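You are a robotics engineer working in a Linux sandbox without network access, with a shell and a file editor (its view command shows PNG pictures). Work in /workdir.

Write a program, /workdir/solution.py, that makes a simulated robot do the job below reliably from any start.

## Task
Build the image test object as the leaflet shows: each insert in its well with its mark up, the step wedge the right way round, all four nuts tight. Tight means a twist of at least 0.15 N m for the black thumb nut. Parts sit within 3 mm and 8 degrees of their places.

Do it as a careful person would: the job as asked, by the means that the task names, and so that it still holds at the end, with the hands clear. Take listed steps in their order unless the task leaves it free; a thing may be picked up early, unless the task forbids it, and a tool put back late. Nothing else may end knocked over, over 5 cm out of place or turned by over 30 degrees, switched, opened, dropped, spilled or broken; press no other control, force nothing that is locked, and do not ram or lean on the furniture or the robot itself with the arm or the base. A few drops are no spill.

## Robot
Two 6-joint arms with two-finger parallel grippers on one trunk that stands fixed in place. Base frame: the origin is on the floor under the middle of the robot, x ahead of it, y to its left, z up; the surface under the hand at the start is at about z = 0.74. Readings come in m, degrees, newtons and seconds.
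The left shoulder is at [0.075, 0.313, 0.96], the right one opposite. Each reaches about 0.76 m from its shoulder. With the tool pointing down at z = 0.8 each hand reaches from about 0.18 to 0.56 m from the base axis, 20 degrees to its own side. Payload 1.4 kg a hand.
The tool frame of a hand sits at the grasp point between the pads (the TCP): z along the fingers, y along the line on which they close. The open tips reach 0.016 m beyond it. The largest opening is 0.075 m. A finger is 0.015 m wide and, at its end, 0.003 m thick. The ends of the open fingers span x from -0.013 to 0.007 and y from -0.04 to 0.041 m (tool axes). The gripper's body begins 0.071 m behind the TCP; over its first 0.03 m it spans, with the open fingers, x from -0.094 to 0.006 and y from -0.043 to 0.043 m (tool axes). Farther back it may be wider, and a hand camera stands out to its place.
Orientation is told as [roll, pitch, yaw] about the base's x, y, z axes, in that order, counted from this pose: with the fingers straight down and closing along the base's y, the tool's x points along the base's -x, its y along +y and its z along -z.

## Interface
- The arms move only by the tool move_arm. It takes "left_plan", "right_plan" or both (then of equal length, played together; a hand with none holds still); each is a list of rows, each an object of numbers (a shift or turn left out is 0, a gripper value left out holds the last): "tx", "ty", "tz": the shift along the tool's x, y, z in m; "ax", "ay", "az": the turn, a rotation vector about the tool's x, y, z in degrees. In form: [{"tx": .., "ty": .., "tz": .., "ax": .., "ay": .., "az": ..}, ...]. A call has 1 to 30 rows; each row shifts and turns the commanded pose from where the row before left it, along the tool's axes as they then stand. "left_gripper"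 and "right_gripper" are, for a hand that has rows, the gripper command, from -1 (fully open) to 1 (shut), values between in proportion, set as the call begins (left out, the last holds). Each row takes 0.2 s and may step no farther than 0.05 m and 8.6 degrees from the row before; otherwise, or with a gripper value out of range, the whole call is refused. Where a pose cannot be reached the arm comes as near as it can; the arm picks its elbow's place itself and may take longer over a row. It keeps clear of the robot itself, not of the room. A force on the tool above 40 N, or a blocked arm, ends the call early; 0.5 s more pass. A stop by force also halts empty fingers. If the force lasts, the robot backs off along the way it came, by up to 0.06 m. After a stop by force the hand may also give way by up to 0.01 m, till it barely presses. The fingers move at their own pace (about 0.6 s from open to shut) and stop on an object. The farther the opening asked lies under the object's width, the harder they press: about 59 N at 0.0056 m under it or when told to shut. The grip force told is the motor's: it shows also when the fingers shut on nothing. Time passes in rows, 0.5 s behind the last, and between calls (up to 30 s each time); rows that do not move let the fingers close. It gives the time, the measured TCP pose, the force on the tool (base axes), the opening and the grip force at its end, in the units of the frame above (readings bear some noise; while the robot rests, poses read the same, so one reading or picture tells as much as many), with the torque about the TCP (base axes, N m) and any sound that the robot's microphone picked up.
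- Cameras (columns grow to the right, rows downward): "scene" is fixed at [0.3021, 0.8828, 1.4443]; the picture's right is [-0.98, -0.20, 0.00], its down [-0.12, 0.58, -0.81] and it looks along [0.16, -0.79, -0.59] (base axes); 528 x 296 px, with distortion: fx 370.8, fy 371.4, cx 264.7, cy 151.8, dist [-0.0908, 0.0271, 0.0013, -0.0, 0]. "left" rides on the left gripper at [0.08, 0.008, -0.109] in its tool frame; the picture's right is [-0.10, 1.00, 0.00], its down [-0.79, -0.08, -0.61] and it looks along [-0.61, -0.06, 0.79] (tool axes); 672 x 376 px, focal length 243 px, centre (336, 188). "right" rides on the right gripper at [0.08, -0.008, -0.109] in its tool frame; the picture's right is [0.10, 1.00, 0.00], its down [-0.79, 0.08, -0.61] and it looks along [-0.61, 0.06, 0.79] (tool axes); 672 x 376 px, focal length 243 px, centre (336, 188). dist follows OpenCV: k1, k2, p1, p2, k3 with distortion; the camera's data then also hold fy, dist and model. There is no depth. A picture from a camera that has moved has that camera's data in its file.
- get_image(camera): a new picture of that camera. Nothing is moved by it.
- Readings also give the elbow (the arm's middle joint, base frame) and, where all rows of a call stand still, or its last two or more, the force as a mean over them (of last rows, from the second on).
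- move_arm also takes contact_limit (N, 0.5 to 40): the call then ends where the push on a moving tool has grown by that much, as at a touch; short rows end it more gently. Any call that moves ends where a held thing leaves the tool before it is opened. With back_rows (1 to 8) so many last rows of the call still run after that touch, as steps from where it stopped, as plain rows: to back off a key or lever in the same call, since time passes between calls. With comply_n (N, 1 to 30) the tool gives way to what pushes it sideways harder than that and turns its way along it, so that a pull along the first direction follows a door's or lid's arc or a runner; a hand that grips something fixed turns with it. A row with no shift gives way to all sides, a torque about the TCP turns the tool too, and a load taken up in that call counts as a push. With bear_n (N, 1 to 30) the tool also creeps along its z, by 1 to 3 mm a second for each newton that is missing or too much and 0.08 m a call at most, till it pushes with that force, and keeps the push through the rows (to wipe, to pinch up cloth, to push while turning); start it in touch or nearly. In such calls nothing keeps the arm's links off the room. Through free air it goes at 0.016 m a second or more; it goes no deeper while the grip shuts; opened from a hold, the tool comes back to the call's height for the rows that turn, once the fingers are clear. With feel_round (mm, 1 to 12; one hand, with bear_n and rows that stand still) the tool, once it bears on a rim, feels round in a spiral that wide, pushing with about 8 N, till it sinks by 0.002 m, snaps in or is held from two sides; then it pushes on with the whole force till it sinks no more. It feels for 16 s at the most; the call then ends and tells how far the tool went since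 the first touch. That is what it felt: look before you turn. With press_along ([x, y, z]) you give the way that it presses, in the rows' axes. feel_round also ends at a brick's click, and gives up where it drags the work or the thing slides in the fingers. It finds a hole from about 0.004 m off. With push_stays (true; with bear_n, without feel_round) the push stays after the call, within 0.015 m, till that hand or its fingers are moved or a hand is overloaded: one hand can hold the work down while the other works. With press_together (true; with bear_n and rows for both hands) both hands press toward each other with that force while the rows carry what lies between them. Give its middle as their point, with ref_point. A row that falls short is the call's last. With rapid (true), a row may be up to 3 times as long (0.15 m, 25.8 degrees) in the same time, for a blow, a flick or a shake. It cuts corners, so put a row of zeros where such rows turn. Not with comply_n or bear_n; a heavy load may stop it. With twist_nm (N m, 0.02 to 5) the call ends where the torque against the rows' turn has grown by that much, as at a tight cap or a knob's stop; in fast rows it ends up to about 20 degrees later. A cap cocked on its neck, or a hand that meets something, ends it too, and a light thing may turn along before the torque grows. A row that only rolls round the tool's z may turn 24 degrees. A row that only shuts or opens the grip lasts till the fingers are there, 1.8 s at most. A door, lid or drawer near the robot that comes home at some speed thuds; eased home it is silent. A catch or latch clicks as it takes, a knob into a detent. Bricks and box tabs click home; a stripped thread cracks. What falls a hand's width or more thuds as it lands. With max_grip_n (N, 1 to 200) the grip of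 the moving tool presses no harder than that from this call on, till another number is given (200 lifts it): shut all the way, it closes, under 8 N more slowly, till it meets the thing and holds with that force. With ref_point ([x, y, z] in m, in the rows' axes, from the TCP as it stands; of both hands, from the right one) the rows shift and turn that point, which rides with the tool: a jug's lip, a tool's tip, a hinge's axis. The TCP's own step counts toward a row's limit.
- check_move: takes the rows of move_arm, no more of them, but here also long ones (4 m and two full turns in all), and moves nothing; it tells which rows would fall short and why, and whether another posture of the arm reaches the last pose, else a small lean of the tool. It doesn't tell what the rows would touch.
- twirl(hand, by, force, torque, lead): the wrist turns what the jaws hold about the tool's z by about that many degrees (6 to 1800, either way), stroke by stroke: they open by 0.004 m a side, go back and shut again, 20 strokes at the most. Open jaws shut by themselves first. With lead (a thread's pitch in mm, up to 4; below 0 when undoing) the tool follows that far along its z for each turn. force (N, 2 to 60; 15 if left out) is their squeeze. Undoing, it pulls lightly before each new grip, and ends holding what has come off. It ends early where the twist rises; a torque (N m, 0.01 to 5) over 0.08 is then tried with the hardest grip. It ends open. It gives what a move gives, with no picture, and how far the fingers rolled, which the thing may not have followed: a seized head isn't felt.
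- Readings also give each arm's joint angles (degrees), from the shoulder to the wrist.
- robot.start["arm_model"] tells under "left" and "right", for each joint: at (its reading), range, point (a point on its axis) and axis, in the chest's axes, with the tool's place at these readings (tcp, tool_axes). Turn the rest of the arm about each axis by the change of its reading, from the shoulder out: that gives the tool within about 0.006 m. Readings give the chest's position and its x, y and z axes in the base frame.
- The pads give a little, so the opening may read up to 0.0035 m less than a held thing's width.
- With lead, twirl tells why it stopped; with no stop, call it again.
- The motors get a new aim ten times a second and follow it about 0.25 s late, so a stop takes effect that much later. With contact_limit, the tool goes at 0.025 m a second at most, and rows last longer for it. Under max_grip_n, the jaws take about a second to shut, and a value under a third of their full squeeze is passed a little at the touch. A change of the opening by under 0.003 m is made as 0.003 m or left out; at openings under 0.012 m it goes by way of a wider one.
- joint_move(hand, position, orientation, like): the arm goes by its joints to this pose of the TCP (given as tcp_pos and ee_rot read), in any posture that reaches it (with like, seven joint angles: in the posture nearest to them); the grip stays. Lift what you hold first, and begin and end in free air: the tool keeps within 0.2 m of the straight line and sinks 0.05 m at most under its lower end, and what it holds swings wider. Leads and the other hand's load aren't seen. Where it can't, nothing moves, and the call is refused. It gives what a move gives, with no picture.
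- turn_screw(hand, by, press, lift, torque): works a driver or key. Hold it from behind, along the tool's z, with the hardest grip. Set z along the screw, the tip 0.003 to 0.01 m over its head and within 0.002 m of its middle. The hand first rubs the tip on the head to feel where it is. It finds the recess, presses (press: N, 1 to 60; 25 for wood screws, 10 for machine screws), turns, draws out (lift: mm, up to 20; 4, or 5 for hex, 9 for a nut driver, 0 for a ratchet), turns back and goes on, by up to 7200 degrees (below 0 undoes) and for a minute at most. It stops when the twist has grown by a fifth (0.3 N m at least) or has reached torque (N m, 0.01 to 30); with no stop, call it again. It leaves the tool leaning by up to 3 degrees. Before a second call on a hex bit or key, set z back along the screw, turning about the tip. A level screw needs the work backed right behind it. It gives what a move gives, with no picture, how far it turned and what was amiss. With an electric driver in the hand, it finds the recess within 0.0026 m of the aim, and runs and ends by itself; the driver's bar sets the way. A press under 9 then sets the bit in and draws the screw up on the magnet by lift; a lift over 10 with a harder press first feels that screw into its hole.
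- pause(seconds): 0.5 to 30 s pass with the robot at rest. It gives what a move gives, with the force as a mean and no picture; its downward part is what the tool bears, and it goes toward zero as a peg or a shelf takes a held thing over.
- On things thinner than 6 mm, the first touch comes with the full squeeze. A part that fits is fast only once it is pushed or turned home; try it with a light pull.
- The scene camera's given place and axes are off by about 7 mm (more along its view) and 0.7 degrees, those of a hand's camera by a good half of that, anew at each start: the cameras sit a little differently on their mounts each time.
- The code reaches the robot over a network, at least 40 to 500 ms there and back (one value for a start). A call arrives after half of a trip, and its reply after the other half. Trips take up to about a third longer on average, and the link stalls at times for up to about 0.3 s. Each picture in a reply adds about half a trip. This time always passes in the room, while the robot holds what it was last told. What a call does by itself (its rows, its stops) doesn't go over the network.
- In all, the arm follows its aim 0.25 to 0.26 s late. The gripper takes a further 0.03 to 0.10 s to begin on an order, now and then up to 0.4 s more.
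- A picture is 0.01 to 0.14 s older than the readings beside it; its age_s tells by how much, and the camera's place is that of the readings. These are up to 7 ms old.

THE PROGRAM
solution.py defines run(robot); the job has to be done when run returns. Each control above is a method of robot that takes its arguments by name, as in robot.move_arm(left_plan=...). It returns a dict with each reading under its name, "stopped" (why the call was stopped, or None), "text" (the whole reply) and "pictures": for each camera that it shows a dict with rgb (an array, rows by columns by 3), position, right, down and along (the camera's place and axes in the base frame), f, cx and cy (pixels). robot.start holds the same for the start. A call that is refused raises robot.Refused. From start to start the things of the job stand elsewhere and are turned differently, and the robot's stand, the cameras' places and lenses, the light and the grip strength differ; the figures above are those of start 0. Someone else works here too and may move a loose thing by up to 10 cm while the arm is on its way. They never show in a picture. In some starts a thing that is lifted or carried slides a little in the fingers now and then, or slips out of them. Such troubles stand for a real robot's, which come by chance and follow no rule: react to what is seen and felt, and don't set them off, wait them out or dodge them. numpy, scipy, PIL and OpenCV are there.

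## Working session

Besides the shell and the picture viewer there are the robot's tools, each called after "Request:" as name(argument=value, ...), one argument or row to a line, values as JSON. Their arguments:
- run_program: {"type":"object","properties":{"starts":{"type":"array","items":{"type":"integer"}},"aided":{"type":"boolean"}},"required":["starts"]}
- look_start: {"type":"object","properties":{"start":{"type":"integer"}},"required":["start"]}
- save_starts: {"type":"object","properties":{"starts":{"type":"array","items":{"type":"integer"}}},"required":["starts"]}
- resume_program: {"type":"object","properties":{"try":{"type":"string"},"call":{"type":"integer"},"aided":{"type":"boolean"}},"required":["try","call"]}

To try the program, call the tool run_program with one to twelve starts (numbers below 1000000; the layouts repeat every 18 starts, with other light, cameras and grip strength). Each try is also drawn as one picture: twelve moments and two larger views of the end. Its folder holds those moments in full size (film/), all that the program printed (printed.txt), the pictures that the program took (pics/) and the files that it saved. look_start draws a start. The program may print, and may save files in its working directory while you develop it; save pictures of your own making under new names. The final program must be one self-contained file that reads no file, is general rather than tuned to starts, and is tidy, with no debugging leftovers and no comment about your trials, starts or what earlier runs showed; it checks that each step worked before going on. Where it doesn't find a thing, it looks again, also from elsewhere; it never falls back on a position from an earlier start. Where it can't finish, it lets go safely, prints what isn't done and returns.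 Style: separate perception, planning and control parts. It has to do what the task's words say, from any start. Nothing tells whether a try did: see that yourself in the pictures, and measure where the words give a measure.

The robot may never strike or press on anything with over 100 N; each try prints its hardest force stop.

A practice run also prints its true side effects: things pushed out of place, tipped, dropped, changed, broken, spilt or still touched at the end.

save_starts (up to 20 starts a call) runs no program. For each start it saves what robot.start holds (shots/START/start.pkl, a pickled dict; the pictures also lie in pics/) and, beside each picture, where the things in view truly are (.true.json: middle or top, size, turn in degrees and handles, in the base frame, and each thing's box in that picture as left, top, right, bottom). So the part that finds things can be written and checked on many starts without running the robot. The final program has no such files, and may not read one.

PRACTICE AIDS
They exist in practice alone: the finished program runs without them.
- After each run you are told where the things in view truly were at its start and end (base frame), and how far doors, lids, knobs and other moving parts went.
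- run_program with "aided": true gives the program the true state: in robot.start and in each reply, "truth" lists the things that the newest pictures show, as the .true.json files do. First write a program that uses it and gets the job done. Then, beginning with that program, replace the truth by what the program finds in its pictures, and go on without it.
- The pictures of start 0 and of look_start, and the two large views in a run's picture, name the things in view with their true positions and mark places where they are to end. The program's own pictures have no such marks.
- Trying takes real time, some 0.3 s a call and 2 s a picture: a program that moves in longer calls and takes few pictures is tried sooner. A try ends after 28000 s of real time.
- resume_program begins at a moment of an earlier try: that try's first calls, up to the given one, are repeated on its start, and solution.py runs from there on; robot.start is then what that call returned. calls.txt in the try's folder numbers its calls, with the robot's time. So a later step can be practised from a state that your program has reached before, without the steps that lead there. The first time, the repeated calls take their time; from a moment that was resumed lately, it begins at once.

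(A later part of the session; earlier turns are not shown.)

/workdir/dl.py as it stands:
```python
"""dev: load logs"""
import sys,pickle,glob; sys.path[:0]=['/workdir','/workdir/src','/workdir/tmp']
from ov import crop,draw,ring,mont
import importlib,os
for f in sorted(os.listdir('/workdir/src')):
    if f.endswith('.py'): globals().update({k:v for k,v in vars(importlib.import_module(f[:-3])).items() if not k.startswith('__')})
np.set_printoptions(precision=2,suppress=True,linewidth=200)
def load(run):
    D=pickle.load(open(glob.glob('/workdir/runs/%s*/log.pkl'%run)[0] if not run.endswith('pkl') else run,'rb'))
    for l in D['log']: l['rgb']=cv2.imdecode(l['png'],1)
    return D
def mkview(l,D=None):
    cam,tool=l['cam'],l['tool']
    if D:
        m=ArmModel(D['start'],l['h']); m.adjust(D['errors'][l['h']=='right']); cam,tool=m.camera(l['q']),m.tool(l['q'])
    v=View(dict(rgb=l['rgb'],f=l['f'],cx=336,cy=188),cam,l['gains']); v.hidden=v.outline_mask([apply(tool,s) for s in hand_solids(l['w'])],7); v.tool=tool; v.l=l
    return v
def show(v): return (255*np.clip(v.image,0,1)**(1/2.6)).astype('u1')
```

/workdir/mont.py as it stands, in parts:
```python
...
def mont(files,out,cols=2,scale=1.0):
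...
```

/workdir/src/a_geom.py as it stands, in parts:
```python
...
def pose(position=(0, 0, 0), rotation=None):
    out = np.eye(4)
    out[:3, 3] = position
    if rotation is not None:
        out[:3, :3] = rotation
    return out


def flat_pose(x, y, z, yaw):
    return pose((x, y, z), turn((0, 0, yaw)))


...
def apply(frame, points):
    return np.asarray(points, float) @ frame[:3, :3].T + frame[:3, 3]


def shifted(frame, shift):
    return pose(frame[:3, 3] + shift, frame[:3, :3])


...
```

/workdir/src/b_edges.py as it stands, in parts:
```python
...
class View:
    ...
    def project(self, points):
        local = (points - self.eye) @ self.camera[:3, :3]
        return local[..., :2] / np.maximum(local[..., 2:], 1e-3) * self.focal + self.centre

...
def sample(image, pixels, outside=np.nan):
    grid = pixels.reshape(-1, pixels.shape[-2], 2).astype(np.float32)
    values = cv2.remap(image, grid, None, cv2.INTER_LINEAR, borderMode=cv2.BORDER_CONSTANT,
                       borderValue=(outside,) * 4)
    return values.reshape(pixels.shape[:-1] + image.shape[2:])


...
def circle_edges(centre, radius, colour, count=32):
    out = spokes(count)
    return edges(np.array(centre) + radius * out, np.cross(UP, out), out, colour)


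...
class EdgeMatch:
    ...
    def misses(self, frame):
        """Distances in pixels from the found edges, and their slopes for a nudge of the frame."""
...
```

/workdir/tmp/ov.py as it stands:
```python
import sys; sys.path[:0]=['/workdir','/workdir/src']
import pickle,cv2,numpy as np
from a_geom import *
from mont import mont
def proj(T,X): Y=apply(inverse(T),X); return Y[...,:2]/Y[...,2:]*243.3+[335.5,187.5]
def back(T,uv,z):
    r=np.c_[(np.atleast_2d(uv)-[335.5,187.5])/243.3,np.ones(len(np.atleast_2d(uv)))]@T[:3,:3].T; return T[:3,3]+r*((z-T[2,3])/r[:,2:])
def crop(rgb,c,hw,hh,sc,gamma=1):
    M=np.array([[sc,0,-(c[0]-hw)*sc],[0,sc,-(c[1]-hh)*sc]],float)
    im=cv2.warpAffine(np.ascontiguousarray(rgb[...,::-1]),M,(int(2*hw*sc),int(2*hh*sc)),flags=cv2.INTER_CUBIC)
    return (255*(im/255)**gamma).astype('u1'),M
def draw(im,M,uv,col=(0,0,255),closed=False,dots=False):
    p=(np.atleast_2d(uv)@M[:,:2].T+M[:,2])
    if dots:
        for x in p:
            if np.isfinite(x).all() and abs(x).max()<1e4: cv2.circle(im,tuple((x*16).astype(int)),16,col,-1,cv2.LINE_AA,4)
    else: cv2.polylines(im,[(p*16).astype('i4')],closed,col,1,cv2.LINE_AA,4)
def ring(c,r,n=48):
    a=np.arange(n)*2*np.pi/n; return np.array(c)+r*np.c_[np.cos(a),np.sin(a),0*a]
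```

```bash
cd /workdir; cat > tmp/a4.py <<'E'
from dl import *
ims=[]
W=(.33,.33,.33)
def rings(ro,ri): 
    a=[circle_edges((*s,0),ro,W,16) for s in STUDS]; b=np.vstack([circle_edges((*s,0),ri,W,8) for s in STUDS]); b[:,6:9]*=-1
    r=np.vstack(a+[b]); return lambda e:r
for s in (4,5,7,12):
    D=load('014_start%d'%s); T={}
    for l in D['log']:
        for t in l['truth']: T[t['name']]=t
    t=T['clear cover plate']; sh={4:(0,-4),5:(-1,-4),7:(-2,-1),12:(14,3)}[s]
    g=flat_pose(t['centre'][0]+sh[0]*1e-3,t['centre'][1]+sh[1]*1e-3,.749,t['yaw'])
    for i,l in enumerate(D['log']):
        v=mkview(l,D); p=v.project(apply(g,[(*x,0) for x in STUDS+[(0,0)]]))
        vis=(sample(v.hidden,p[None],1)[0]==0)
        if vis.sum()<4 or not vis[4]: continue
        f=Fit([v],rings(.0075,.0035),g,[.006,.006,.003,.2,.2,2],(9,7,5,3,2,2))
        if f.quality<.6: continue
        m=f.matches[0]; mis=m.misses(f.pose)[0]; px=243/np.linalg.norm(v.eye-g[:3,3])/1e3
        rad=np.min(np.linalg.norm(m.local[:,None,:2]-np.array(STUDS),axis=2),1)
        best=max(((Fit([v],lambda e:np.vstack([circle_edges((0,0,0),ro,W),circle_edges((0,0,0),ri,W)*[1,1,1,1,1,1,-1,-1,-1,1,1,1]]),shifted(f.pose,UP*dz),[1e-4,1e-4,1e-4,.01,.01,.01],(2,)).support,ro,ri,dz) for ro in np.arange(.014,.0186,.0005) for ri in (.0115,.012,.0125,.013) for dz in (.012,.013,.014,.015,.016)))
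        print(s,i,vis.sum(),round(f.quality,2),'z %.4f'%f.pose[2,3],'ro %.1f ri %.1f'%(7.5-np.median(mis[rad>.005])/px,3.5+np.median(mis[rad<.005])/px),np.array(best)*[1,1e3,1e3,1e3])
        if len(ims)<12:
            for k in (4,int(np.argmax(vis[:4]*1.0/np.linalg.norm(apply(f.pose,[(*x,0) for x in STUDS])-v.eye,axis=1)))):
                c=apply(f.pose,[(*(STUDS+[(0,0)])[k],.005*(k==4))])[0]; ims.append(crop(show(v),v.project(c),32,32,5)[0])
mont(ims,'tmp/m.png',4)
E
./r a4
```

```text
4 0 5 0.76 z 0.7523 ro 8.4 ri 3.3 [58. 18. 13. 13.]
4 6 4 0.71 z 0.7465 ro 8.4 ri 3.5 [56.  17.5 12.5 13. ]
4 10 5 0.74 z 0.7489 ro 8.3 ri 3.7 [56.  18.5 13.  13. ]
4 11 4 0.72 z 0.7489 ro 8.2 ri 3.5 [45. 18. 13. 13.]
5 9 5 0.72 z 0.7469 ro 8.3 ri 3.6 [56. 18. 13. 13.]
5 11 4 0.68 z 0.7482 ro 8.3 ri 3.8 [37.  17.5 13.  13. ]
5 14 5 0.73 z 0.7461 ro 8.4 ri 3.7 [58. 18. 13. 14.]
5 15 5 0.7 z 0.7456 ro 8.0 ri 3.7 [56. 18. 13. 13.]
7 0 4 0.83 z 0.7499 ro 8.5 ri 3.6 [63. 18. 13. 13.]
7 1 4 0.81 z 0.7523 ro 8.2 ri 3.7 [60. 18. 13. 13.]
7 2 4 0.84 z 0.7482 ro 8.2 ri 3.2 [62. 18. 13. 13.]
7 8 5 0.69 z 0.7492 ro 8.5 ri 3.8 [59. 18. 13. 13.]
7 10 4 0.64 z 0.7493 ro 8.2 ri 3.7 [45. 18. 13. 13.]
7 13 5 0.8 z 0.7479 ro 8.5 ri 3.9 [62.  17.5 13.  13. ]
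7 14 4 0.74 z 0.7485 ro 8.2 ri 3.7 [28.  18.5 12.5 16. ]
12 0 4 0.81 z 0.7510 ro 8.2 ri 3.7 [29.  18.  12.5 12. ]
12 6 4 0.81 z 0.7480 ro 8.5 ri 3.6 [60. 18. 13. 12.]
12 10 4 0.65 z 0.7494 ro 8.1 ri 3.7 [61. 18. 13. 14.]
12 14 4 0.63 z 0.7465 ro 8.2 ri 3.8 [59.  17.5 13.  13. ]
12 15 5 0.69 z 0.7463 ro 8.3 ri 3.7 [25. 18. 13. 13.]
```

View /workdir/tmp/m.png

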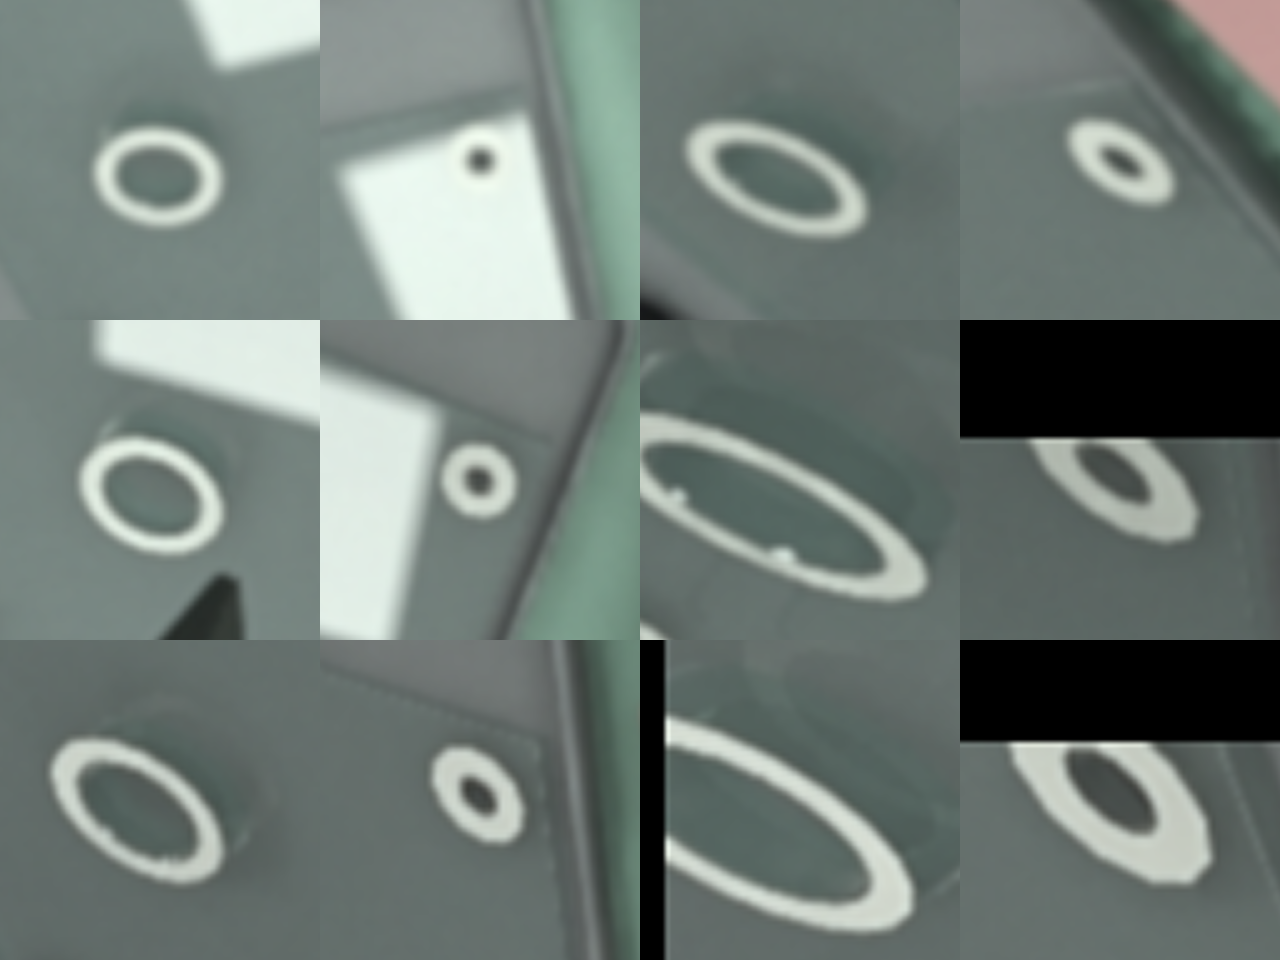

